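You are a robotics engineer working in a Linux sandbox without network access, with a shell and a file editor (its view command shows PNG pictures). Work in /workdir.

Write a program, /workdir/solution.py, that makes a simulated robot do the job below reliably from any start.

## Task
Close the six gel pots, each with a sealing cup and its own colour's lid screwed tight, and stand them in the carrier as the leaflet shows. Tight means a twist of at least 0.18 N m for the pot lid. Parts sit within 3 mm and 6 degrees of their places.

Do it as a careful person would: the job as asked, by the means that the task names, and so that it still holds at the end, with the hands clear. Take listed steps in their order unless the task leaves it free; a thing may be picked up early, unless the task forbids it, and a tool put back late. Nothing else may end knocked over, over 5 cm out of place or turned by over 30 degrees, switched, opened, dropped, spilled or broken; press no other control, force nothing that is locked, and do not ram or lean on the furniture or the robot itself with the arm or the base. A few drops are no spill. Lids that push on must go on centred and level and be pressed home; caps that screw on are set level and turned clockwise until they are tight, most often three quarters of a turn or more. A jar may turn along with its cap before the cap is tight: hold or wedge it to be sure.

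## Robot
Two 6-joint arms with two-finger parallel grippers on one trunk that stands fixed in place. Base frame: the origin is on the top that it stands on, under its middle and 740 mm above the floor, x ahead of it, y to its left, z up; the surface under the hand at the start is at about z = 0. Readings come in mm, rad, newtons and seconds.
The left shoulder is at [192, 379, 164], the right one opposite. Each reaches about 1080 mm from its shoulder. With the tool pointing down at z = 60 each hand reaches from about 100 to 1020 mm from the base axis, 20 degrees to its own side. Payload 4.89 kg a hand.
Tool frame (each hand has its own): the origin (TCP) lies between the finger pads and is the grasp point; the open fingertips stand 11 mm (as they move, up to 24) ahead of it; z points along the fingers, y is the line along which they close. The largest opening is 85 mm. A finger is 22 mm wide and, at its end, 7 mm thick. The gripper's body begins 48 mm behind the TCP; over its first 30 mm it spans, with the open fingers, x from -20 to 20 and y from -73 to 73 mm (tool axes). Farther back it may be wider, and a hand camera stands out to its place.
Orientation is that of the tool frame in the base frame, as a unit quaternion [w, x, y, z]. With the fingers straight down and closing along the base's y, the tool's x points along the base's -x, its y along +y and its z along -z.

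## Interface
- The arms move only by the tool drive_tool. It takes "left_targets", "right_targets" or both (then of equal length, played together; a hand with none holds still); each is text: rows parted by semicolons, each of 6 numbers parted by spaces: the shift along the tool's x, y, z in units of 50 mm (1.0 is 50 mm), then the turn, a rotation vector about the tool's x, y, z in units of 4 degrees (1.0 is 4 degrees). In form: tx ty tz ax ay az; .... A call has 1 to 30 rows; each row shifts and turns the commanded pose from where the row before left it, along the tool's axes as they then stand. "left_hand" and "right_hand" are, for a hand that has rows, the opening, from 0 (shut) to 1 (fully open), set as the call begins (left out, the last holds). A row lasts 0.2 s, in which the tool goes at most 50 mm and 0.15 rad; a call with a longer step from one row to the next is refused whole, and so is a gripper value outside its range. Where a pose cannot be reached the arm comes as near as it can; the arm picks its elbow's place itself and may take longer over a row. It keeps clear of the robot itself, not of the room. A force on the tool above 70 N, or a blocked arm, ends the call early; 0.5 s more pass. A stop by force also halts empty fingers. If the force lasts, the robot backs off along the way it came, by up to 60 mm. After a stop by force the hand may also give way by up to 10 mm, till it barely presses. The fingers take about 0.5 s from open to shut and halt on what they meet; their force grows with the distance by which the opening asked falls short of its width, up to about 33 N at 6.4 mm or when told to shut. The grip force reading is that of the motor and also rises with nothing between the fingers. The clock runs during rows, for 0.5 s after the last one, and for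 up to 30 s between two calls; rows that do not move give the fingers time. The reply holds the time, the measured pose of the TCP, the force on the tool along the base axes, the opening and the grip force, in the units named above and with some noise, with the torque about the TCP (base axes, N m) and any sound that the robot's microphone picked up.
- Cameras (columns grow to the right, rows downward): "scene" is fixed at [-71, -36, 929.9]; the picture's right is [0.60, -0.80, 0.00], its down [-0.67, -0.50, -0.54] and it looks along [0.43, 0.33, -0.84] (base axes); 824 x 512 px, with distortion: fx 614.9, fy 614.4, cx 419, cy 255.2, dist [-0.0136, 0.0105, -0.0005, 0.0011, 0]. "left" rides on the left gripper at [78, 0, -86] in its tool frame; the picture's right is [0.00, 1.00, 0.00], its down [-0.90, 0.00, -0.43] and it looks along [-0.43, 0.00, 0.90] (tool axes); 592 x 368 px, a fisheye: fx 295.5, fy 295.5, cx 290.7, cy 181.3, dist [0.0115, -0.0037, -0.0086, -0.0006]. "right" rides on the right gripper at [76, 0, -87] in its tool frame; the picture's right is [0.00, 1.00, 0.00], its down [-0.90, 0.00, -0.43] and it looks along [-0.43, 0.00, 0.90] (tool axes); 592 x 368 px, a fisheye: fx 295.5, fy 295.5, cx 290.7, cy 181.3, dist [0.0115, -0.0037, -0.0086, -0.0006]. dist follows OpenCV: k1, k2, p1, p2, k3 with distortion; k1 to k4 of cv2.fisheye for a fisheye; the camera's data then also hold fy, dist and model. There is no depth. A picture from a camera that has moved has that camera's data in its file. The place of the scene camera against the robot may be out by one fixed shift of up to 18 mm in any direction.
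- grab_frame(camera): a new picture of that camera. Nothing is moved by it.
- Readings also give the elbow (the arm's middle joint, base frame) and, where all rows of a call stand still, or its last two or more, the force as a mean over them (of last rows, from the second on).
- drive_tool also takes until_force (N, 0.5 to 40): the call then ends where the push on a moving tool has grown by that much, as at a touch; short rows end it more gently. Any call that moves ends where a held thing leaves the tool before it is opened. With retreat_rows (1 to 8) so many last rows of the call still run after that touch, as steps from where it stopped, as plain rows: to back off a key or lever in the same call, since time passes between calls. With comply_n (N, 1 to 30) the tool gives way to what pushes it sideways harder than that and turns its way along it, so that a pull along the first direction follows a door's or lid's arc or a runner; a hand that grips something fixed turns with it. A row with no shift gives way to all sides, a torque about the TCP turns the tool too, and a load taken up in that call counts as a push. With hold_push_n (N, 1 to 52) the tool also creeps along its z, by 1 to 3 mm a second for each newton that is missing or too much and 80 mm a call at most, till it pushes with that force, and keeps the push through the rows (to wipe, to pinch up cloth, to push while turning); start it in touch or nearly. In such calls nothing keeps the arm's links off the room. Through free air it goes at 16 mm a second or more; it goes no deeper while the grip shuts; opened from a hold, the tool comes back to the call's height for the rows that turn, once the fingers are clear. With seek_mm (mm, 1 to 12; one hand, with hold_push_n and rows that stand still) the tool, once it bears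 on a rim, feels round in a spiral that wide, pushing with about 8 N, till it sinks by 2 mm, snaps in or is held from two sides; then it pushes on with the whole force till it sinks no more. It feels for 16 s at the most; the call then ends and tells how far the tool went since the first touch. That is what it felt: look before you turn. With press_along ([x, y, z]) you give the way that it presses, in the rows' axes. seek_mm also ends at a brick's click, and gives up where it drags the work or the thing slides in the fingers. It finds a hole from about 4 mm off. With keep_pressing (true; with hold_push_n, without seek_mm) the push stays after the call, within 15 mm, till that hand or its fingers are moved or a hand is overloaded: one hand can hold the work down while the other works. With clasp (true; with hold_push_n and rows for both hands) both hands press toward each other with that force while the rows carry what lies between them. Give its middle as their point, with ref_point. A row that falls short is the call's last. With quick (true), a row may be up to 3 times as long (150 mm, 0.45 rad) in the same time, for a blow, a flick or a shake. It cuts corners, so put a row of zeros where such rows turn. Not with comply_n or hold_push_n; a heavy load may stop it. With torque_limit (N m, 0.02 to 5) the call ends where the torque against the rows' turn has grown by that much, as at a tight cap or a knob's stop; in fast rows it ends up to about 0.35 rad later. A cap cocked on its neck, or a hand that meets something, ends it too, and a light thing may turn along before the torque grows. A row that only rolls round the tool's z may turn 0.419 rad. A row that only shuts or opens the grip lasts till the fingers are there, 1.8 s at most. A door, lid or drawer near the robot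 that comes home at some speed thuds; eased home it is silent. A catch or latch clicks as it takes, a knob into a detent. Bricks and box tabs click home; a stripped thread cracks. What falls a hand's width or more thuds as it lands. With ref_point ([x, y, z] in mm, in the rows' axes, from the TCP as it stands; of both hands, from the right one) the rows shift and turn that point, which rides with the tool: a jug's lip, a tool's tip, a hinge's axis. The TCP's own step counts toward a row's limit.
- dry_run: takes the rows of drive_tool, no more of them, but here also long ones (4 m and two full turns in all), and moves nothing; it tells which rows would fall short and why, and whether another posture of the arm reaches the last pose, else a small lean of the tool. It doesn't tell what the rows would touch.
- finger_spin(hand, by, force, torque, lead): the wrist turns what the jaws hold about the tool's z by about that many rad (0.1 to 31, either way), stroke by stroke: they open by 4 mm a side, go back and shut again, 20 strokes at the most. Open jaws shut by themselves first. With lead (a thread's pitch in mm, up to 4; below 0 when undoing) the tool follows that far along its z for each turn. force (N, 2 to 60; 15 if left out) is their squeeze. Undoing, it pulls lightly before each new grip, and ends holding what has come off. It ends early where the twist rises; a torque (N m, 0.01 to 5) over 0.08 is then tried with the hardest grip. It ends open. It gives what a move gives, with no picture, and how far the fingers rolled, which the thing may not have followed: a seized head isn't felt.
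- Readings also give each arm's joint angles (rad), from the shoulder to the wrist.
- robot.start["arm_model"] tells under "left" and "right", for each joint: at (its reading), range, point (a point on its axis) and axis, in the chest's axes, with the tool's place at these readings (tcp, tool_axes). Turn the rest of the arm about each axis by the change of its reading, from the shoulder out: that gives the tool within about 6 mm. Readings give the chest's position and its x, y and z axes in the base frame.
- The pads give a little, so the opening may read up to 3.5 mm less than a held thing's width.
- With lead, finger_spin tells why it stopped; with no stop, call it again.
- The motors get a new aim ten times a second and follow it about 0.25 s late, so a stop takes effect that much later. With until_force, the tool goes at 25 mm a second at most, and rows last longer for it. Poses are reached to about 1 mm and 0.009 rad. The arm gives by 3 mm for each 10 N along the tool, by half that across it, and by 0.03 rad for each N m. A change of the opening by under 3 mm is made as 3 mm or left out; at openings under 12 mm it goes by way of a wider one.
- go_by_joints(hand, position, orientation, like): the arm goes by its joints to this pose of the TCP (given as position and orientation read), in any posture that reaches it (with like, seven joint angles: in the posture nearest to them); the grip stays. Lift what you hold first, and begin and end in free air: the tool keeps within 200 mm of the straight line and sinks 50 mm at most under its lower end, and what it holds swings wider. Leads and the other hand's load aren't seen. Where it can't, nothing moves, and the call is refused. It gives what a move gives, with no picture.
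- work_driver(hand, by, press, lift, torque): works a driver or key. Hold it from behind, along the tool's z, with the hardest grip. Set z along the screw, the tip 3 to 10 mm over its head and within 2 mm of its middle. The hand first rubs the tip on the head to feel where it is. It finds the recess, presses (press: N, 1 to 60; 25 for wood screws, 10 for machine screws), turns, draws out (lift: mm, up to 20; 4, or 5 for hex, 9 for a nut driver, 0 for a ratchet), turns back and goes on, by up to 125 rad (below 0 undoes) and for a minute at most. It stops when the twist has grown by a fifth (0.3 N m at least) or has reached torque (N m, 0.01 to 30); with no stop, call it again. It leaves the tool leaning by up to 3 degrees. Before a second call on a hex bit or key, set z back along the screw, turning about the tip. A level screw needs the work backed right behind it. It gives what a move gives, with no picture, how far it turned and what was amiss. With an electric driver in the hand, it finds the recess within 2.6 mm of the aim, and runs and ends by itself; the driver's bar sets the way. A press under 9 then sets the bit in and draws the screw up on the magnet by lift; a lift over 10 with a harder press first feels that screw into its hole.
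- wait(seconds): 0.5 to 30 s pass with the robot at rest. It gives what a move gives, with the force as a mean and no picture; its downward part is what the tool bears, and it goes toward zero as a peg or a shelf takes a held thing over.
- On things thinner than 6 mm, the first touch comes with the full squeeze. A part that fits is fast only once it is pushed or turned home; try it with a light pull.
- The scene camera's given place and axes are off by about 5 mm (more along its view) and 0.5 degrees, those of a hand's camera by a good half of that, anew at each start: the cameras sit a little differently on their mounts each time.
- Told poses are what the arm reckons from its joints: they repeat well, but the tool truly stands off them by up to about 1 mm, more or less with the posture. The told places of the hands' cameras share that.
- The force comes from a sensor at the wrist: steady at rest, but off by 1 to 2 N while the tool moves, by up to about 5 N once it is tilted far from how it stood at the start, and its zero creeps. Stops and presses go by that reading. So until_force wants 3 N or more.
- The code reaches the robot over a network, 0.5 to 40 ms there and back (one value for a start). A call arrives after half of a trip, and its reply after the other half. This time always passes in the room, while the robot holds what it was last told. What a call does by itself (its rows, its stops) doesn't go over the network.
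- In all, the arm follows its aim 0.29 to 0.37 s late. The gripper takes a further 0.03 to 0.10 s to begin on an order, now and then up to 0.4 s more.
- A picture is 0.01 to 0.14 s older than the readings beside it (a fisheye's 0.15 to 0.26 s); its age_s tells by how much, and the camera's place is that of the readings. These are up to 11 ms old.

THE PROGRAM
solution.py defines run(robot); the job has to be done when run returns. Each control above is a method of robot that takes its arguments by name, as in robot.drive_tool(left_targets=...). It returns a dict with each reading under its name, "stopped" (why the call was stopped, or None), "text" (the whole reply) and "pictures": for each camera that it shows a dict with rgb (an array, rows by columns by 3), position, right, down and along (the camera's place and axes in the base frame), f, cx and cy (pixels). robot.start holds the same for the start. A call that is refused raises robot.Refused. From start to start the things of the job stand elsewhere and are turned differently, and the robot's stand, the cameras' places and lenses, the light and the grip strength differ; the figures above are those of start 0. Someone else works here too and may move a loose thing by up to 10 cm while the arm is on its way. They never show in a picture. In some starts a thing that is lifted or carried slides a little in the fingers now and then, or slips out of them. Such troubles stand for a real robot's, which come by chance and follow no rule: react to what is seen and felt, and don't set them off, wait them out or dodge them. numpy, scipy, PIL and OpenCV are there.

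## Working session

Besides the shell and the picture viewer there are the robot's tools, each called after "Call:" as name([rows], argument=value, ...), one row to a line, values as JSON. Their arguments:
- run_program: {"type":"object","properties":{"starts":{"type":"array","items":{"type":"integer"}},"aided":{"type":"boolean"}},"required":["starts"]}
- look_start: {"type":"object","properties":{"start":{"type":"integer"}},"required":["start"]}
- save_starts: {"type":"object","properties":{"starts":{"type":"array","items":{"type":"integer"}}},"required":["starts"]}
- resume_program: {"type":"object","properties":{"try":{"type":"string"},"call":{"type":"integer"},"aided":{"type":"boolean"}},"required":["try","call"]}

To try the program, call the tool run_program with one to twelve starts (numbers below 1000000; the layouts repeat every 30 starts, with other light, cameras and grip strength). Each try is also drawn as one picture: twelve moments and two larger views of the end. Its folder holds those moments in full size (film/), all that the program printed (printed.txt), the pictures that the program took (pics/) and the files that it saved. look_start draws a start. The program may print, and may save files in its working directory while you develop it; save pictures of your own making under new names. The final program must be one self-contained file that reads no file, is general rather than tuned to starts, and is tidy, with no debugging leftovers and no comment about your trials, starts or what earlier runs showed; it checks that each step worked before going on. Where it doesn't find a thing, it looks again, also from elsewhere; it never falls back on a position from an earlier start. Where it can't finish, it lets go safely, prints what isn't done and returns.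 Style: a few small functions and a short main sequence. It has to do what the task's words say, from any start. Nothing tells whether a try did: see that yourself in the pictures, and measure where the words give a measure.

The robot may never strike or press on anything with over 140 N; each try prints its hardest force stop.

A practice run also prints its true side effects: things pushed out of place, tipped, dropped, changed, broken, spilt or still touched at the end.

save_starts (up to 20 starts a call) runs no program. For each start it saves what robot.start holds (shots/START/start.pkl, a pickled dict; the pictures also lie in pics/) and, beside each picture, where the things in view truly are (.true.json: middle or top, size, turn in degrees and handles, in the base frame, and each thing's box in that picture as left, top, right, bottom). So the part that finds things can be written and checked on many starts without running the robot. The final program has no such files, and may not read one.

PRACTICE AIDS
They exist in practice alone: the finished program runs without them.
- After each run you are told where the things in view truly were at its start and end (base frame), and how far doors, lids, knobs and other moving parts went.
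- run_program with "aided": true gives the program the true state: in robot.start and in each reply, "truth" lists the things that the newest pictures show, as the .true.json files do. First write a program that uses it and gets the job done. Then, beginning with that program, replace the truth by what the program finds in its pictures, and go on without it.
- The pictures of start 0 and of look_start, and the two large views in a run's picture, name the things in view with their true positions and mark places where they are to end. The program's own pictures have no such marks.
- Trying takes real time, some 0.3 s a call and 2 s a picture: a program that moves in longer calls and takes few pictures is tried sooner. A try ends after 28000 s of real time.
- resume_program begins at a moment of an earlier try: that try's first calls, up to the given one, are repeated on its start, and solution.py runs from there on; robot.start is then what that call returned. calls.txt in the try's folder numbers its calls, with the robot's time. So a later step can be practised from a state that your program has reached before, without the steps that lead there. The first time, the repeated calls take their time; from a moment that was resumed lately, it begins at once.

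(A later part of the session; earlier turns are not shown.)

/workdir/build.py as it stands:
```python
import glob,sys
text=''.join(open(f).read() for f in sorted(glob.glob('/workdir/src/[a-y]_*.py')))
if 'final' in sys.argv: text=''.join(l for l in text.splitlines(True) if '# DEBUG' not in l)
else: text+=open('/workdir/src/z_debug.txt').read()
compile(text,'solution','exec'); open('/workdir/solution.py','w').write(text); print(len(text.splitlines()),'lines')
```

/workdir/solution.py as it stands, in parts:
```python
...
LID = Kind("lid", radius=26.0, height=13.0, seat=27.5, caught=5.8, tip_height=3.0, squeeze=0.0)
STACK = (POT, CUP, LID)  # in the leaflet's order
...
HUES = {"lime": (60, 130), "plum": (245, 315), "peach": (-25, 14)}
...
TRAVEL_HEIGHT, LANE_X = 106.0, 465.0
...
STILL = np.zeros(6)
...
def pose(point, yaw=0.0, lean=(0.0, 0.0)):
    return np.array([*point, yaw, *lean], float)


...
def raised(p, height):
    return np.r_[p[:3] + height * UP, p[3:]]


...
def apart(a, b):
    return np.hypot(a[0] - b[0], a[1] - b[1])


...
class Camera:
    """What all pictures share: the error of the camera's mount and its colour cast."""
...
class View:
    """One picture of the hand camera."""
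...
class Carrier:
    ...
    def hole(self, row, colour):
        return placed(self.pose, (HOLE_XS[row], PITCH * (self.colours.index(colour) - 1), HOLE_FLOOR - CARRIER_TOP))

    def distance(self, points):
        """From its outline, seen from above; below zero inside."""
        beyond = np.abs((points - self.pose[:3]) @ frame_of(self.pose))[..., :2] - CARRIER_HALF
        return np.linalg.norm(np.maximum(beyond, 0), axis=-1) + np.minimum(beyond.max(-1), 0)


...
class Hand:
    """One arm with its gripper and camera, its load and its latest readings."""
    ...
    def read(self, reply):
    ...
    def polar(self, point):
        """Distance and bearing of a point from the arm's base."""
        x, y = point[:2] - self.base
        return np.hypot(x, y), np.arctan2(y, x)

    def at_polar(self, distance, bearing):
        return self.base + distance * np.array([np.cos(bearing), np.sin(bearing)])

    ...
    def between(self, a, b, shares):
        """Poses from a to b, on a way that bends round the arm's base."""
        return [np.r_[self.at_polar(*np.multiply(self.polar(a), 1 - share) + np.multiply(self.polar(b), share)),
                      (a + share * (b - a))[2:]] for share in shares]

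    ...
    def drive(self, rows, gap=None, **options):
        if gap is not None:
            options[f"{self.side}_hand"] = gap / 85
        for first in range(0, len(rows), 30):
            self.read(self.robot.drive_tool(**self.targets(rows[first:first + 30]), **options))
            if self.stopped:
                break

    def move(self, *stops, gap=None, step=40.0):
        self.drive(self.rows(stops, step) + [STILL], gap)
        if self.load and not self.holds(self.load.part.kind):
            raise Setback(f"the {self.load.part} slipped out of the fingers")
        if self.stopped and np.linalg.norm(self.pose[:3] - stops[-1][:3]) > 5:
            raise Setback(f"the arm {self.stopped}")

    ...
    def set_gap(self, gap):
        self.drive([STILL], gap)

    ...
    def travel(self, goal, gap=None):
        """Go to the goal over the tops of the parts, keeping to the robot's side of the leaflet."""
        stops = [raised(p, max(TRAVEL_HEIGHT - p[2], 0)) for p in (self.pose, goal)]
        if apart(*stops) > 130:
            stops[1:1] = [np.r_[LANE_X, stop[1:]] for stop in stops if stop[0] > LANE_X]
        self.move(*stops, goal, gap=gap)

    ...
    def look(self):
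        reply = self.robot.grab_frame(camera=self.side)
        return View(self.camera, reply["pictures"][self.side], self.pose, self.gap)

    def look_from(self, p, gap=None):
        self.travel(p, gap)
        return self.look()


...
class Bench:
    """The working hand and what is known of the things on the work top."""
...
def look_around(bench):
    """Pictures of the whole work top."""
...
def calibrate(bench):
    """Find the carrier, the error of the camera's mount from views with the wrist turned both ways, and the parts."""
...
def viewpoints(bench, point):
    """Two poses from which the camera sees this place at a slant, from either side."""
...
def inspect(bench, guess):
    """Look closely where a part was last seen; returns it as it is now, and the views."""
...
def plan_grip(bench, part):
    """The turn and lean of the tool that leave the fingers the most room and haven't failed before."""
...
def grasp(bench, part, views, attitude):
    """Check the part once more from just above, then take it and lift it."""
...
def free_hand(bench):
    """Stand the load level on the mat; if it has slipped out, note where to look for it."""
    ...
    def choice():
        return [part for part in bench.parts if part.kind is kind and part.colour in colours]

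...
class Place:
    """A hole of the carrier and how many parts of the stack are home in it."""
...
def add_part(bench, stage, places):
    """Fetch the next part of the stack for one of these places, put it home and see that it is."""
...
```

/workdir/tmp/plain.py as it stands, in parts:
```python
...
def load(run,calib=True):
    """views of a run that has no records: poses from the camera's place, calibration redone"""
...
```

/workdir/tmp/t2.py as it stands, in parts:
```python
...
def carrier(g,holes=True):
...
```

View /workdir/tmp/a.png

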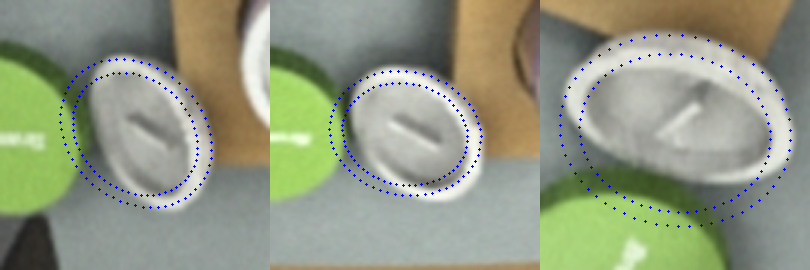

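```bash
cd /workdir && cp solution.py tmp/final_v4.py && rm -rf src_v4 && cp -r src src_v4 && python build.py && cat >> solution.py <<'EOF'


def run(robot):
    bench = Bench(Hand(robot, "left")); hand = bench.hand
    rng = np.random.default_rng(int(robot.start["pictures"]["left"]["rgb"].astype(int).sum()))
    places = [Place(row, colour) for colour in HUES for row in (0, 1)]
    Hand(robot, "right").move(pose((380.0, -440.0, 330.0)), pose((200.0, -780.0, 380.0), -1.2))
    calibrate(bench)
    keep = rng.choice([2, 4, 6, 6])
    for _ in range(14):
        if sum(p.stage for p in places) >= keep: break
        try:
            free_hand(bench); add_part(bench, 0, [p for p in places if p.stage == 0])
        except Setback as s: log("SETBACK", s)
    free_hand(bench)
    todo = sorted(bench.parts, key=lambda p: (STACK.index(p.kind), rng.random()))
    drops = []
    for guess in todo:
        if guess.kind is LID and guess.colour == "plum": continue
        try:
            part, views = inspect(bench, guess)
            att = plan_grip(bench, part); grasp(bench, part, views, att)
            place = places[rng.integers(6)]
            goal = pose((*bench.carrier.hole(place.row, place.colour)[:2] + (42, 0), TRAVEL_HEIGHT))
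            a = raised(hand.pose, TRAVEL_HEIGHT - hand.pose[2])
            at = hand.between(a, goal, [min(rng.uniform(70, 270) / apart(a, goal), 1)])[0]
            at[4:] += rng.normal(0, 0.07, 2)
            if hand.polar(at)[0] < 265: at[:2] = hand.at_polar(270, hand.polar(at)[1])
            hand.travel(at)
            before = hand.look(); t0 = hand.truth
            hand.load = None; hand.set_gap(70); hand.drive([STILL] * 3)
            vs = []
            for p in viewpoints(bench, hand.pose):
                v = hand.look_from(p, gap=85); vs.append(dict(pic=v.picture, pose=hand.pose.copy(), gap=hand.gap, truth=hand.truth))
            drops.append(dict(kind=part.kind.name, colour=part.colour, at=at, views=vs, before=t0, mount=hand.camera.mount.copy(), gains=hand.camera.gains.copy(), carrier=bench.carrier.pose.copy(), colours=bench.carrier.colours, stages=[(p.row, p.colour, p.stage) for p in places]))
            log("drop", part, at[:3])
        except (Setback, robot.Refused) as s:
            log("SETBACK", s)
            with suppress(Setback): free_hand(bench)
    pickle.dump(drops, open("drops.pkl", "wb")); dump()
    look_around(bench)
EOF
python -c "compile(open('/workdir/solution.py').read(),'s','exec')"
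```

```text
1026 lines
```

Call:
run_program(starts=[301,303,305,307,309,311,313,316,319,322,325,328], aided=true)

```text
start 301: the program ran to its end; ended at 515 s after 357 calls; force stops 0; side effects: none; picture: runs/026_start301/film.png
truly, at the start (base frame, mm): peach gel pot middle [450.0, 480.0, 26.0], turned -115.0 degrees; sealing cup middle [212.0, 603.0, 12.0], turned -78.0 degrees; peach gel pot middle [375.0, 550.0, 26.0], turned -90.0 degrees; sealing cup middle [208.0, 28.0, 12.0], turned -92.0 degrees; lime gel pot middle [504.0, 700.0, 18.0], turned -42.0 degrees; sealing cup middle [284.0, 548.0, 12.0], turned 136.0 degrees; lime gel pot middle [375.0, 480.0, 26.0], turned -115.0 degrees; sealing cup middle [277.0, 90.0, 12.0], turned -89.0 degrees; plum gel pot middle [469.0, 594.0, 26.0], turned -165.0 degrees; sealing cup middle [216.0, 506.0, 12.0], turned -88.0 degrees; plum gel pot middle [375.0, 620.0, 26.0], turned -65.0 degrees; sealing cup middle [229.0, -41.0, 12.0], turned -50.0 degrees; pot lid middle [450.0, 50.0, 15.0], turned -90.0 degrees; pot lid middle [375.0, -20.0, 15.0], turned -90.0 degrees; pot lid middle [450.0, 120.0, 15.0], turned -90.0 degrees; pot lid middle [375.0, 50.0, 15.0], turned -90.0 degrees
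truly, at the end (base frame, mm): peach gel pot middle [408.0, 380.0, 32.0], turned -114.0 degrees; sealing cup middle [345.0, 548.0, 12.0], turned -92.0 degrees; peach gel pot middle [330.0, 378.0, 32.0], turned -43.0 degrees; sealing cup middle [368.0, 189.0, 28.0], turned -68.0 degrees; lime gel pot middle [331.0, 300.0, 32.0], turned -42.0 degrees; sealing cup middle [348.0, 520.0, 18.0], turned 140.0 degrees; lime gel pot middle [410.0, 302.0, 32.0], turned -68.0 degrees; sealing cup middle [467.0, 276.0, 21.0], turned 18.0 degrees; plum gel pot middle [411.0, 225.0, 32.0], turned -165.0 degrees; sealing cup middle [323.0, 472.0, 12.0], turned -99.0 degrees; plum gel pot middle [332.0, 222.0, 32.0], turned -65.0 degrees; sealing cup middle [307.0, 39.0, 12.0], turned -46.0 degrees; pot lid middle [422.0, 243.0, 47.0], turned -51.0 degrees; pot lid middle [367.0, 252.0, 43.0], turned -125.0 degrees; pot lid middle [491.0, 293.0, 24.0], turned -69.0 degrees; pot lid middle [377.0, 197.0, 46.0], turned -133.0 degrees

start 303: the program ran to its end; ended at 466 s after 347 calls; force stops 0; side effects: none; picture: runs/026_start303/film.png
truly, at the start (base frame, mm): peach gel pot middle [490.0, 475.0, 26.0], turned 70.0 degrees; sealing cup middle [242.0, 445.0, 12.0], turned 0.0 degrees; peach gel pot middle [375.0, 550.0, 26.0], turned -90.0 degrees; sealing cup middle [221.0, 77.0, 12.0], turned -55.0 degrees; lime gel pot middle [391.0, 727.0, 18.0], turned 10.0 degrees; sealing cup middle [269.0, 668.0, 10.0], turned -35.0 degrees; lime gel pot middle [375.0, 480.0, 26.0], turned -115.0 degrees; sealing cup middle [230.0, 159.0, 12.0], turned 83.0 degrees; plum gel pot middle [450.0, 550.0, 26.0], turned -90.0 degrees; sealing cup middle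 [231.0, 565.0, 12.0], turned -73.0 degrees; plum gel pot middle [375.0, 620.0, 26.0], turned -65.0 degrees; sealing cup middle [238.0, -7.0, 12.0], turned -96.0 degrees; pot lid middle [450.0, 50.0, 15.0], turned -90.0 degrees; pot lid middle [375.0, -20.0, 15.0], turned -90.0 degrees; pot lid middle [455.0, 131.0, 15.0], turned 76.0 degrees; pot lid middle [375.0, 50.0, 15.0], turned -90.0 degrees
truly, at the end (base frame, mm): peach gel pot middle [415.0, 378.0, 32.0], turned 70.0 degrees; sealing cup middle [359.0, 352.0, 28.0], turned -106.0 degrees; peach gel pot middle [343.0, 302.0, 42.0], turned -76.0 degrees; sealing cup middle [379.0, 218.0, 28.0], turned -51.0 degrees; lime gel pot middle [480.0, 567.0, 26.0], turned 9.0 degrees; sealing cup middle [390.0, 468.0, 12.0], turned 13.0 degrees; lime gel pot middle [414.0, 300.0, 32.0], turned -70.0 degrees; sealing cup middle [335.0, 213.0, 24.0], turned 84.0 degrees; plum gel pot middle [534.0, 330.0, 30.0], turned 119.0 degrees; sealing cup middle [407.0, 425.0, 38.0], turned -73.0 degrees; plum gel pot middle [440.0, 447.0, 26.0], turned -62.0 degrees; sealing cup middle [308.0, 49.0, 12.0], turned -97.0 degrees; pot lid middle [484.0, 200.0, 15.0], turned -90.0 degrees; pot lid middle [507.0, 271.0, 34.0], turned 33.0 degrees; pot lid middle [493.0, 306.0, 28.0], turned 165.0 degrees; pot lid middle [427.0, 144.0, 15.0], turned -75.0 degrees

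start 305: the program ran to its end; ended at 496 s after 357 calls; force stops 0; side effects: none; picture: runs/026_start305/film.png
truly, at the start (base frame, mm): peach gel pot middle [499.0, 423.0, 26.0], turned -92.0 degrees; sealing cup middle [197.0, 484.0, 11.0], turned -125.0 degrees; peach gel pot middle [375.0, 550.0, 26.0], turned -90.0 degrees; sealing cup middle [225.0, 102.0, 12.0], turned 128.0 degrees; lime gel pot middle [540.0, 620.0, 22.0], turned 164.0 degrees; sealing cup middle [211.0, 562.0, 12.0], turned 155.0 degrees; lime gel pot middle [375.0, 480.0, 26.0], turned -115.0 degrees; sealing cup middle [305.0, 118.0, 12.0], turned -29.0 degrees; plum gel pot middle [486.0, 737.0, 18.0], turned 65.0 degrees; sealing cup middle [274.0, 638.0, 12.0], turned -127.0 degrees; plum gel pot middle [375.0, 620.0, 26.0], turned -65.0 degrees; sealing cup middle [267.0, -31.0, 12.0], turned -10.0 degrees; pot lid middle [531.0, 28.0, 12.0], turned -107.0 degrees; pot lid middle [347.0, -65.0, 13.0], turned -118.0 degrees; pot lid middle [450.0, 120.0, 15.0], turned -90.0 degrees; pot lid middle [375.0, 50.0, 15.0], turned -90.0 degrees
truly, at the end (base frame, mm): peach gel pot middle [415.0, 378.0, 32.0], turned -91.0 degrees; sealing cup middle [382.0, 345.0, 28.0], turned -155.0 degrees; peach gel pot middle [336.0, 378.0, 32.0], turned -45.0 degrees; sealing cup middle [368.0, 170.0, 23.0], turned 133.0 degrees; lime gel pot middle [336.0, 300.0, 32.0], turned 164.0 degrees; sealing cup middle [366.0, 495.0, 12.0], turned 145.0 degrees; lime gel pot middle [414.0, 300.0, 32.0], turned -70.0 degrees; sealing cup middle [374.0, 272.0, 28.0], turned -29.0 degrees; plum gel pot middle [337.0, 222.0, 32.0], turned 63.0 degrees; sealing cup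 middle [442.0, 433.0, 22.0], turned -133.0 degrees; plum gel pot middle [414.0, 222.0, 32.0], turned -65.0 degrees; sealing cup middle [360.0, 49.0, 25.0], turned -9.0 degrees; pot lid middle [457.0, 131.0, 15.0], turned -106.0 degrees; pot lid middle [405.0, 34.0, 22.0], turned -88.0 degrees; pot lid middle [469.0, 299.0, 25.0], turned -88.0 degrees; pot lid middle [375.0, 50.0, 15.0], turned -90.0 degrees

start 307: the program ran to its end; ended at 463 s after 352 calls; force stops 0; side effects: none; picture: runs/026_start307/film.png
truly, at the start (base frame, mm): peach gel pot middle [450.0, 480.0, 26.0], turned -115.0 degrees; sealing cup middle [298.0, 465.0, 12.0], turned -90.0 degrees; peach gel pot middle [375.0, 550.0, 26.0], turned -90.0 degrees; sealing cup middle [211.0, -46.0, 12.0], turned -124.0 degrees; lime gel pot middle [531.0, 700.0, 18.0], turned 145.0 degrees; sealing cup middle [203.0, 488.0, 12.0], turned -124.0 degrees; lime gel pot middle [375.0, 480.0, 26.0], turned -115.0 degrees; sealing cup middle [298.0, 69.0, 12.0], turned -90.0 degrees; plum gel pot middle [476.0, 602.0, 26.0], turned -15.0 degrees; sealing cup middle [279.0, 568.0, 12.0], turned 56.0 degrees; plum gel pot middle [375.0, 620.0, 26.0], turned -65.0 degrees; sealing cup middle [221.0, 101.0, 12.0], turned -61.0 degrees; pot lid middle [450.0, 50.0, 15.0], turned -90.0 degrees; pot lid middle [383.0, -50.0, 15.0], turned 89.0 degrees; pot lid middle [450.0, 120.0, 15.0], turned -90.0 degrees; pot lid middle [375.0, 50.0, 15.0], turned -90.0 degrees
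truly, at the end (base frame, mm): peach gel pot middle [415.0, 378.0, 32.0], turned -115.0 degrees; sealing cup middle [367.0, 425.0, 27.0], turned 160.0 degrees; peach gel pot middle [416.0, 448.0, 26.0], turned -73.0 degrees; sealing cup middle [290.0, 4.0, 12.0], turned -123.0 degrees; lime gel pot middle [514.0, 481.0, 26.0], turned 144.0 degrees; sealing cup middle [350.0, 459.0, 22.0], turned -127.0 degrees; lime gel pot middle [416.0, 300.0, 32.0], turned -70.0 degrees; sealing cup middle [349.0, 156.0, 20.0], turned -104.0 degrees; plum gel pot middle [516.0, 307.0, 26.0], turned 177.0 degrees; sealing cup middle [365.0, 440.0, 24.0], turned 50.0 degrees; plum gel pot middle [436.0, 531.0, 26.0], turned -61.0 degrees; sealing cup middle [284.0, 147.0, 12.0], turned -61.0 degrees; pot lid middle [379.0, 225.0, 31.0], turned -47.0 degrees; pot lid middle [451.0, 150.0, 15.0], turned 88.0 degrees; pot lid middle [464.0, 242.0, 27.0], turned -90.0 degrees; pot lid middle [389.0, 145.0, 26.0], turned -77.0 degrees

start 309: the program ran to its end; ended at 430 s after 325 calls; force stops 0; side effects: none; picture: runs/026_start309/film.png
truly, at the start (base frame, mm): peach gel pot middle [537.0, 558.0, 23.0], turned -32.0 degrees; sealing cup middle [225.0, 591.0, 12.0], turned 63.0 degrees; peach gel pot middle [375.0, 550.0, 26.0], turned -90.0 degrees; sealing cup middle [217.0, 103.0, 12.0], turned -164.0 degrees; lime gel pot middle [483.0, 640.0, 26.0], turned 22.0 degrees; sealing cup middle [252.0, 488.0, 12.0], turned -146.0 degrees; lime gel pot middle [375.0, 480.0, 26.0], turned -115.0 degrees; sealing cup middle [250.0, 24.0, 12.0], turned -93.0 degrees; plum gel pot middle [450.0, 550.0, 26.0], turned -90.0 degrees; sealing cup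 middle [298.0, 597.0, 12.0], turned -90.0 degrees; plum gel pot middle [375.0, 620.0, 26.0], turned -65.0 degrees; sealing cup middle [264.0, -63.0, 11.0], turned -158.0 degrees; pot lid middle [450.0, 50.0, 15.0], turned -90.0 degrees; pot lid middle [375.0, -20.0, 15.0], turned -90.0 degrees; pot lid middle [474.0, 123.0, 15.0], turned -7.0 degrees; pot lid middle [375.0, 50.0, 15.0], turned -90.0 degrees
truly, at the end (base frame, mm): peach gel pot middle [451.0, 445.0, 34.0], turned -29.0 degrees; sealing cup middle [298.0, 569.0, 19.0], turned 54.0 degrees; peach gel pot middle [414.0, 378.0, 32.0], turned -45.0 degrees; sealing cup middle [295.0, 170.0, 23.0], turned -170.0 degrees; lime gel pot middle [426.0, 565.0, 26.0], turned 21.0 degrees; sealing cup middle [346.0, 436.0, 38.0], turned -160.0 degrees; lime gel pot middle [415.0, 300.0, 32.0], turned -69.0 degrees; sealing cup middle [426.0, 170.0, 23.0], turned -97.0 degrees; plum gel pot middle [359.0, 469.0, 26.0], turned 122.0 degrees; sealing cup middle [298.0, 597.0, 12.0], turned -90.0 degrees; plum gel pot middle [413.0, 389.0, 68.0], turned -61.0 degrees; sealing cup middle [423.0, 130.0, 12.0], turned 174.0 degrees; pot lid middle [463.0, 221.0, 27.0], turned -102.0 degrees; pot lid middle [455.0, 150.0, 27.0], turned -88.0 degrees; pot lid middle [465.0, 280.0, 30.0], turned 2.0 degrees; pot lid middle [504.0, 256.0, 15.0], turned -128.0 degrees

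start 311: the program ran to its end; ended at 464 s after 326 calls; force stops 0; side effects: none; picture: runs/026_start311/film.png
truly, at the start (base frame, mm): peach gel pot middle [490.0, 508.0, 26.0], turned 135.0 degrees; sealing cup middle [298.0, 465.0, 12.0], turned -90.0 degrees; peach gel pot middle [375.0, 550.0, 26.0], turned -90.0 degrees; sealing cup middle [298.0, 135.0, 12.0], turned -90.0 degrees; lime gel pot middle [536.0, 593.0, 23.0], turned 3.0 degrees; sealing cup middle [231.0, 472.0, 12.0], turned 30.0 degrees; lime gel pot middle [375.0, 480.0, 26.0], turned -115.0 degrees; sealing cup middle [202.0, 109.0, 12.0], turned 77.0 degrees; plum gel pot middle [464.0, 648.0, 26.0], turned -94.0 degrees; sealing cup middle [224.0, 578.0, 12.0], turned 84.0 degrees; plum gel pot middle [375.0, 620.0, 26.0], turned -65.0 degrees; sealing cup middle [277.0, 27.0, 12.0], turned 151.0 degrees; pot lid middle [484.0, 51.0, 15.0], turned -101.0 degrees; pot lid middle [375.0, -20.0, 15.0], turned -90.0 degrees; pot lid middle [450.0, 120.0, 15.0], turned -90.0 degrees; pot lid middle [292.0, -76.0, 12.0], turned 116.0 degrees
truly, at the end (base frame, mm): peach gel pot middle [415.0, 379.0, 32.0], turned 135.0 degrees; sealing cup middle [361.0, 448.0, 12.0], turned -132.0 degrees; peach gel pot middle [336.0, 378.0, 32.0], turned -45.0 degrees; sealing cup middle [265.0, 77.0, 12.0], turned -92.0 degrees; lime gel pot middle [483.0, 343.0, 26.0], turned 2.0 degrees; sealing cup middle [444.0, 324.0, 41.0], turned 25.0 degrees; lime gel pot middle [415.0, 300.0, 32.0], turned -70.0 degrees; sealing cup middle [367.0, 189.0, 28.0], turned 106.0 degrees; plum gel pot middle [286.0, 525.0, 26.0], turned -45.0 degrees; sealing cup middle [369.0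, 518.0, 12.0], turned 83.0 degrees; plum gel pot middle [414.0, 222.0, 32.0], turned -65.0 degrees; sealing cup middle [367.0, 233.0, 28.0], turned -168.0 degrees; pot lid middle [446.0, 132.0, 37.0], turned -101.0 degrees; pot lid middle [420.0, 142.0, 24.0], turned 98.0 degrees; pot lid middle [450.0, 120.0, 15.0], turned -90.0 degrees; pot lid middle [363.0, 65.0, 15.0], turned 142.0 degrees

start 313: the program ran to its end; ended at 465 s after 341 calls; force stops 0; side effects: none; picture: runs/026_start313/film.png
truly, at the start (base frame, mm): peach gel pot middle [463.0, 472.0, 26.0], turned -96.0 degrees; sealing cup middle [298.0, 465.0, 12.0], turned -90.0 degrees; peach gel pot middle [375.0, 550.0, 26.0], turned -90.0 degrees; sealing cup middle [292.0, 99.0, 12.0], turned 177.0 degrees; lime gel pot middle [502.0, 630.0, 26.0], turned 82.0 degrees; sealing cup middle [242.0, 546.0, 12.0], turned 66.0 degrees; lime gel pot middle [375.0, 480.0, 26.0], turned -115.0 degrees; sealing cup middle [302.0, -63.0, 11.0], turned 0.0 degrees; plum gel pot middle [425.0, 760.0, 18.0], turned -86.0 degrees; sealing cup middle [236.0, 636.0, 12.0], turned 46.0 degrees; plum gel pot middle [375.0, 620.0, 26.0], turned -65.0 degrees; sealing cup middle [223.0, 97.0, 12.0], turned -129.0 degrees; pot lid middle [450.0, 50.0, 15.0], turned -90.0 degrees; pot lid middle [385.0, -54.0, 15.0], turned -100.0 degrees; pot lid middle [450.0, 120.0, 15.0], turned -90.0 degrees; pot lid middle [375.0, 50.0, 15.0], turned -90.0 degrees
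truly, at the end (base frame, mm): peach gel pot middle [416.0, 376.0, 32.0], turned -88.0 degrees; sealing cup middle [382.0, 228.0, 41.0], turned -126.0 degrees; peach gel pot middle [337.0, 377.0, 32.0], turned -43.0 degrees; sealing cup middle [394.0, 165.0, 22.0], turned 117.0 degrees; lime gel pot middle [338.0, 298.0, 32.0], turned 82.0 degrees; sealing cup middle [417.0, 427.0, 23.0], turned 57.0 degrees; lime gel pot middle [415.0, 298.0, 32.0], turned -70.0 degrees; sealing cup middle [351.0, 94.0, 21.0], turned -75.0 degrees; plum gel pot middle [339.0, 220.0, 32.0], turned -86.0 degrees; sealing cup middle [421.0, 467.0, 12.0], turned 43.0 degrees; plum gel pot middle [417.0, 221.0, 32.0], turned -65.0 degrees; sealing cup middle [361.0, 256.0, 37.0], turned -123.0 degrees; pot lid middle [450.0, 50.0, 15.0], turned -90.0 degrees; pot lid middle [452.0, 78.0, 23.0], turned -101.0 degrees; pot lid middle [458.0, 299.0, 33.0], turned -64.0 degrees; pot lid middle [384.0, 223.0, 58.0], turned -45.0 degrees

start 316: the program ran to its end; ended at 501 s after 360 calls; force stops 0; side effects: none; picture: runs/026_start316/film.png
truly, at the start (base frame, mm): peach gel pot middle [450.0, 480.0, 26.0], turned -115.0 degrees; sealing cup middle [294.0, 492.0, 12.0], turned -15.0 degrees; peach gel pot middle [375.0, 550.0, 26.0], turned -90.0 degrees; sealing cup middle [298.0, 135.0, 12.0], turned -90.0 degrees; lime gel pot middle [495.0, 723.0, 18.0], turned -112.0 degrees; sealing cup middle [204.0, 441.0, 12.0], turned 137.0 degrees; lime gel pot middle [375.0, 480.0, 26.0], turned -115.0 degrees; sealing cup middle [287.0, 17.0, 12.0], turned -95.0 degrees; plum gel pot middle [479.0, 607.0, 26.0], turned -134.0 degrees; sealing cup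 middle [253.0, 617.0, 12.0], turned -170.0 degrees; plum gel pot middle [375.0, 620.0, 26.0], turned -65.0 degrees; sealing cup middle [204.0, -27.0, 12.0], turned 109.0 degrees; pot lid middle [450.0, 50.0, 15.0], turned -90.0 degrees; pot lid middle [375.0, -20.0, 15.0], turned -90.0 degrees; pot lid middle [492.0, 133.0, 15.0], turned -4.0 degrees; pot lid middle [375.0, 50.0, 15.0], turned -90.0 degrees
truly, at the end (base frame, mm): peach gel pot middle [415.0, 377.0, 32.0], turned -115.0 degrees; sealing cup middle [388.0, 419.0, 28.0], turned -12.0 degrees; peach gel pot middle [337.0, 378.0, 32.0], turned -90.0 degrees; sealing cup middle [339.0, 221.0, 18.0], turned -178.0 degrees; lime gel pot middle [528.0, 489.0, 24.0], turned -104.0 degrees; sealing cup middle [335.0, 439.0, 20.0], turned 134.0 degrees; lime gel pot middle [414.0, 300.0, 32.0], turned -70.0 degrees; sealing cup middle [357.0, 135.0, 25.0], turned -94.0 degrees; plum gel pot middle [471.0, 367.0, 36.0], turned -136.0 degrees; sealing cup middle [378.0, 526.0, 12.0], turned -170.0 degrees; plum gel pot middle [414.0, 222.0, 32.0], turned -20.0 degrees; sealing cup middle [352.0, 93.0, 21.0], turned 139.0 degrees; pot lid middle [513.0, 242.0, 15.0], turned -106.0 degrees; pot lid middle [428.0, 53.0, 15.0], turned -90.0 degrees; pot lid middle [315.0, 298.0, 31.0], turned -152.0 degrees; pot lid middle [411.0, 169.0, 26.0], turned -76.0 degrees

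start 319: the program ran to its end; ended at 544 s after 403 calls; force stops 0; side effects: none; picture: runs/026_start319/film.png
truly, at the start (base frame, mm): peach gel pot middle [450.0, 480.0, 26.0], turned -115.0 degrees; sealing cup middle [300.0, 646.0, 12.0], turned -164.0 degrees; peach gel pot middle [375.0, 550.0, 26.0], turned -90.0 degrees; sealing cup middle [298.0, 135.0, 12.0], turned -90.0 degrees; lime gel pot middle [486.0, 675.0, 23.0], turned 51.0 degrees; sealing cup middle [211.0, 477.0, 12.0], turned -41.0 degrees; lime gel pot middle [375.0, 480.0, 26.0], turned -115.0 degrees; sealing cup middle [214.0, 124.0, 12.0], turned 163.0 degrees; plum gel pot middle [518.0, 558.0, 26.0], turned 79.0 degrees; sealing cup middle [251.0, 563.0, 12.0], turned -25.0 degrees; plum gel pot middle [375.0, 620.0, 26.0], turned -65.0 degrees; sealing cup middle [301.0, 57.0, 12.0], turned -50.0 degrees; pot lid middle [446.0, 20.0, 15.0], turned 100.0 degrees; pot lid middle [353.0, -58.0, 15.0], turned -143.0 degrees; pot lid middle [487.0, 132.0, 15.0], turned -82.0 degrees; pot lid middle [375.0, 50.0, 15.0], turned -90.0 degrees
truly, at the end (base frame, mm): peach gel pot middle [415.0, 379.0, 32.0], turned -115.0 degrees; sealing cup middle [382.0, 445.0, 12.0], turned -164.0 degrees; peach gel pot middle [337.0, 378.0, 32.0], turned -45.0 degrees; sealing cup middle [351.0, 171.0, 23.0], turned -71.0 degrees; lime gel pot middle [336.0, 301.0, 32.0], turned 51.0 degrees; sealing cup middle [376.0, 308.0, 54.0], turned -46.0 degrees; lime gel pot middle [414.0, 300.0, 32.0], turned -120.0 degrees; sealing cup middle [367.0, 262.0, 28.0], turned 174.0 degrees; plum gel pot middle [415.0, 222.0, 32.0], turned 79.0 degrees; sealing cup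 middle [327.0, 504.0, 12.0], turned -27.0 degrees; plum gel pot middle [336.0, 222.0, 32.0], turned -65.0 degrees; sealing cup middle [392.0, 155.0, 20.0], turned -53.0 degrees; pot lid middle [422.0, 143.0, 25.0], turned 106.0 degrees; pot lid middle [441.0, 94.0, 15.0], turned -144.0 degrees; pot lid middle [378.0, 227.0, 57.0], turned -82.0 degrees; pot lid middle [512.0, 302.0, 15.0], turned -113.0 degrees

start 322: the program ran to its end; ended at 464 s after 349 calls; force stops 0; side effects: none; picture: runs/026_start322/film.png
truly, at the start (base frame, mm): peach gel pot middle [583.0, 621.0, 18.0], turned 74.0 degrees; sealing cup middle [219.0, 538.0, 12.0], turned 60.0 degrees; peach gel pot middle [375.0, 550.0, 26.0], turned -90.0 degrees; sealing cup middle [242.0, 134.0, 12.0], turned 87.0 degrees; lime gel pot middle [421.0, 718.0, 18.0], turned -150.0 degrees; sealing cup middle [202.0, 464.0, 12.0], turned -95.0 degrees; lime gel pot middle [375.0, 480.0, 26.0], turned -115.0 degrees; sealing cup middle [220.0, 44.0, 12.0], turned -117.0 degrees; plum gel pot middle [490.0, 514.0, 26.0], turned 177.0 degrees; sealing cup middle [266.0, 621.0, 12.0], turned -27.0 degrees; plum gel pot middle [375.0, 620.0, 26.0], turned -65.0 degrees; sealing cup middle [297.0, 45.0, 12.0], turned -54.0 degrees; pot lid middle [450.0, 50.0, 15.0], turned -90.0 degrees; pot lid middle [377.0, -51.0, 15.0], turned 137.0 degrees; pot lid middle [450.0, 120.0, 15.0], turned -90.0 degrees; pot lid middle [375.0, 50.0, 15.0], turned -90.0 degrees
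truly, at the end (base frame, mm): peach gel pot middle [517.0, 388.0, 26.0], turned 72.0 degrees; sealing cup middle [311.0, 525.0, 12.0], turned 58.0 degrees; peach gel pot middle [414.0, 379.0, 32.0], turned -45.0 degrees; sealing cup middle [242.0, 133.0, 12.0], turned 87.0 degrees; lime gel pot middle [479.0, 620.0, 26.0], turned -158.0 degrees; sealing cup middle [354.0, 348.0, 28.0], turned -95.0 degrees; lime gel pot middle [414.0, 300.0, 32.0], turned -70.0 degrees; sealing cup middle [288.0, 104.0, 12.0], turned -117.0 degrees; plum gel pot middle [414.0, 222.0, 32.0], turned 177.0 degrees; sealing cup middle [393.0, 428.0, 24.0], turned -21.0 degrees; plum gel pot middle [337.0, 222.0, 32.0], turned -65.0 degrees; sealing cup middle [472.0, 183.0, 20.0], turned -32.0 degrees; pot lid middle [461.0, 183.0, 31.0], turned -88.0 degrees; pot lid middle [440.0, 133.0, 24.0], turned 141.0 degrees; pot lid middle [484.0, 243.0, 15.0], turned -156.0 degrees; pot lid middle [403.0, 136.0, 26.0], turned 103.0 degrees

start 325: the program ran to its end; ended at 480 s after 364 calls; force stops 0; side effects: none; picture: runs/026_start325/film.png
truly, at the start (base frame, mm): peach gel pot middle [565.0, 701.0, 18.0], turned 128.0 degrees; sealing cup middle [217.0, 546.0, 12.0], turned -89.0 degrees; peach gel pot middle [375.0, 550.0, 26.0], turned -90.0 degrees; sealing cup middle [207.0, -17.0, 12.0], turned -3.0 degrees; lime gel pot middle [492.0, 496.0, 26.0], turned -113.0 degrees; sealing cup middle [291.0, 549.0, 12.0], turned 126.0 degrees; lime gel pot middle [375.0, 480.0, 26.0], turned -115.0 degrees; sealing cup middle [201.0, 177.0, 12.0], turned -37.0 degrees; plum gel pot middle [388.0, 762.0, 18.0], turned 90.0 degrees; sealing cup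 middle [296.0, 638.0, 12.0], turned -163.0 degrees; plum gel pot middle [375.0, 620.0, 26.0], turned -65.0 degrees; sealing cup middle [219.0, 54.0, 12.0], turned 31.0 degrees; pot lid middle [430.0, -57.0, 15.0], turned 12.0 degrees; pot lid middle [335.0, -76.0, 11.0], turned 49.0 degrees; pot lid middle [450.0, 120.0, 15.0], turned -90.0 degrees; pot lid middle [375.0, 50.0, 15.0], turned -90.0 degrees
truly, at the end (base frame, mm): peach gel pot middle [551.0, 573.0, 30.0], turned 126.0 degrees; sealing cup middle [382.0, 461.0, 12.0], turned -98.0 degrees; peach gel pot middle [414.0, 379.0, 32.0], turned -45.0 degrees; sealing cup middle [336.0, 73.0, 18.0], turned 0.0 degrees; lime gel pot middle [337.0, 300.0, 32.0], turned -113.0 degrees; sealing cup middle [365.0, 506.0, 12.0], turned 127.0 degrees; lime gel pot middle [414.0, 300.0, 32.0], turned -69.0 degrees; sealing cup middle [444.0, 264.0, 28.0], turned -62.0 degrees; plum gel pot middle [465.0, 620.0, 26.0], turned 89.0 degrees; sealing cup middle [368.0, 577.0, 12.0], turned -167.0 degrees; plum gel pot middle [415.0, 221.0, 32.0], turned -63.0 degrees; sealing cup middle [323.0, 98.0, 12.0], turned 33.0 degrees; pot lid middle [475.0, 47.0, 15.0], turned 12.0 degrees; pot lid middle [444.0, 114.0, 15.0], turned -11.0 degrees; pot lid middle [466.0, 221.0, 26.0], turned -95.0 degrees; pot lid middle [364.0, 219.0, 36.0], turned -52.0 degrees

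start 328: the program ran to its end; ended at 483 s after 356 calls; force stops 0; side effects: none; picture: runs/026_start328/film.png
truly, at the start (base frame, mm): peach gel pot middle [450.0, 480.0, 26.0], turned -115.0 degrees; sealing cup middle [207.0, 485.0, 12.0], turned -157.0 degrees; peach gel pot middle [375.0, 550.0, 26.0], turned -90.0 degrees; sealing cup middle [206.0, 177.0, 12.0], turned -2.0 degrees; lime gel pot middle [539.0, 626.0, 22.0], turned 27.0 degrees; sealing cup middle [203.0, 559.0, 12.0], turned -144.0 degrees; lime gel pot middle [375.0, 480.0, 26.0], turned -115.0 degrees; sealing cup middle [214.0, -14.0, 12.0], turned 7.0 degrees; plum gel pot middle [542.0, 736.0, 18.0], turned -88.0 degrees; sealing cup middle [283.0, 619.0, 12.0], turned -136.0 degrees; plum gel pot middle [371.0, 672.0, 24.0], turned -50.0 degrees; sealing cup middle [279.0, 101.0, 12.0], turned 34.0 degrees; pot lid middle [450.0, 50.0, 15.0], turned -90.0 degrees; pot lid middle [235.0, -112.0, 7.0], turned 121.0 degrees; pot lid middle [450.0, 120.0, 15.0], turned -90.0 degrees; pot lid middle [375.0, 50.0, 15.0], turned -90.0 degrees
truly, at the end (base frame, mm): peach gel pot middle [415.0, 378.0, 32.0], turned -115.0 degrees; sealing cup middle [379.0, 381.0, 41.0], turned -134.0 degrees; peach gel pot middle [337.0, 377.0, 32.0], turned -90.0 degrees; sealing cup middle [276.0, 187.0, 24.0], turned -5.0 degrees; lime gel pot middle [507.0, 446.0, 26.0], turned 26.0 degrees; sealing cup middle [296.0, 558.0, 12.0], turned -150.0 degrees; lime gel pot middle [414.0, 300.0, 32.0], turned -70.0 degrees; sealing cup middle [345.0, 155.0, 16.0], turned 4.0 degrees; plum gel pot middle [415.0, 223.0, 32.0], turned -88.0 degrees; sealing cup middle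 [396.0, 515.0, 12.0], turned -136.0 degrees; plum gel pot middle [471.0, 502.0, 26.0], turned -12.0 degrees; sealing cup middle [308.0, 154.0, 16.0], turned -30.0 degrees; pot lid middle [412.0, 159.0, 24.0], turned -62.0 degrees; pot lid middle [347.0, -11.0, 15.0], turned 121.0 degrees; pot lid middle [330.0, 175.0, 31.0], turned -52.0 degrees; pot lid middle [510.0, 220.0, 15.0], turned -98.0 degrees
```

```bash
cd /workdir && cp solution.py tmp/dropper.py && cp tmp/final_v4.py solution.py && cat > tmp/drops.py <<'EOF'
import sys,glob,pickle
sys.path.insert(0,'/workdir')
from solution import *
np.set_printoptions(precision=1,suppress=True,linewidth=200)
KINDS={k.name:k for k in STACK}
def all_drops():
    out=[]
    for f in sorted(glob.glob('/workdir/runs/026_*/drops.pkl')):
        for i,d in enumerate(pickle.load(open(f,'rb'))):
            tag={'pot':d['colour']+' gel pot','cup':'sealing cup','lid':'pot lid'}[d['kind']]
            now=[t for v in d['views'] for t in v['truth'] if t['name']==tag]
            old=[np.array(t['centre']) for t in d['before'] if t['name']==tag and t['centre'][2]<72]
            new=[t for t in now if all(np.linalg.norm(np.array(t['centre'])-o)>3 for o in old) and apart(t['centre'],d['at'])<110]
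            d['true']=min(new,key=lambda t:apart(t['centre'],d['at'])) if new else None
            d['id']='%s.%d'%(f.split('start')[1][:3],i)
            cam=Camera(); cam.mount=d['mount']; cam.gains=d['gains']
            d['V']=[View(cam,v['pic'],v['pose'],v['gap']) for v in d['views']]
            d['car']=Carrier(d['carrier'],d['colours'],d['carrier']); d['K']=KINDS[d['kind']]
            out.append(d)
    return out
if __name__=='__main__':
    D=all_drops(); print(len(D),sum(d['true'] is None for d in D))
    for k in KINDS:
        rows=[(round(float(d['car'].distance(np.array(d['true']['centre'])))),int(d['true']['centre'][2]),d['true']['tilt']) for d in D if d['kind']==k and d['true']]
        print(k,len(rows),'(dist to carrier, z, tilt)',sorted(rows,key=lambda r:(r[2],r[1])))
EOF
python tmp/drops.py
```

```text
135 1
pot 20 (dist to carrier, z, tilt) [(25, 26, 0), (148, 26, 0), (83, 26, 0), (26, 26, 0), (109, 26, 0), (28, 26, 0), (61, 26, 0), (200, 26, 0), (199, 26, 0), (57, 26, 0), (82, 26, 0), (-32, 68, 0), (99, 24, 18), (24, 34, 23), (16, 36, 32), (80, 30, 56), (179, 30, 60), (-63, 42, 112), (60, 26, 180), (48, 26, 180)]
cup 69 (dist to carrier, z, tilt) [(125, 12, 0), (50, 12, 0), (139, 12, 0), (129, 12, 0), (46, 12, 0), (73, 12, 0), (31, 12, 0), (174, 12, 0), (96, 12, 0), (26, 12, 0), (47, 12, 0), (104, 12, 0), (82, 12, 0), (23, 12, 0), (75, 12, 0), (102, 12, 0), (155, 12, 0), (81, 12, 0), (39, 12, 0), (84, 12, 0), (93, 12, 0), (136, 12, 0), (-43, 18, 0), (129, 25, 0), (91, 25, 0), (43, 25, 0), (-10, 28, 0), (-40, 28, 0), (-73, 28, 0), (-80, 28, 0), (-55, 28, 0), (-3, 28, 0), (-84, 28, 0), (-72, 28, 0), (-9, 28, 0), (-81, 54, 0), (-11, 28, 2), (103, 20, 6), (28, 21, 10), (-34, 24, 17), (97, 18, 20), (148, 19, 21), (21, 19, 21), (25, 20, 26), (17, 20, 26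), (85, 21, 29), (29, 21, 31), (11, 22, 33), (24, 22, 33), (11, 22, 33), (3, 38, 33), (-78, 38, 33), (36, 22, 34), (12, 22, 34), (7, 23, 38), (8, 23, 39), (6, 23, 40), (7, 23, 40), (19, 24, 42), (7, 24, 42), (6, 24, 43), (5, 24, 43), (15, 38, 45), (-11, 41, 47), (-51, 41, 51), (-41, 41, 51), (4, 26, 140), (8, 24, 146), (-70, 28, 180)]
lid 45 (dist to carrier, z, tilt) [(31, 15, 0), (34, 15, 0), (47, 15, 0), (28, 15, 0), (113, 15, 0), (125, 15, 0), (83, 15, 0), (132, 15, 0), (64, 15, 0), (189, 15, 0), (-47, 31, 0), (-49, 57, 0), (6, 31, 2), (-47, 58, 4), (8, 30, 5), (144, 22, 19), (98, 23, 21), (19, 24, 21), (46, 37, 22), (45, 24, 23), (-41, 36, 24), (14, 25, 26), (34, 25, 26), (-18, 46, 27), (11, 26, 28), (33, 26, 29), (9, 26, 29), (27, 27, 30), (9, 27, 31), (6, 27, 32), (-30, 47, 45), (2, 33, 54), (53, 34, 119), (-67, 45, 142), (39, 28, 145), (38, 25, 155), (40, 24, 159), (3, 31, 178), (47, 15, 180), (58, 15, 180), (55, 15, 180), (29, 15, 180), (55, 15, 180), (46, 28, 180), (-34, 31, 180)]
```

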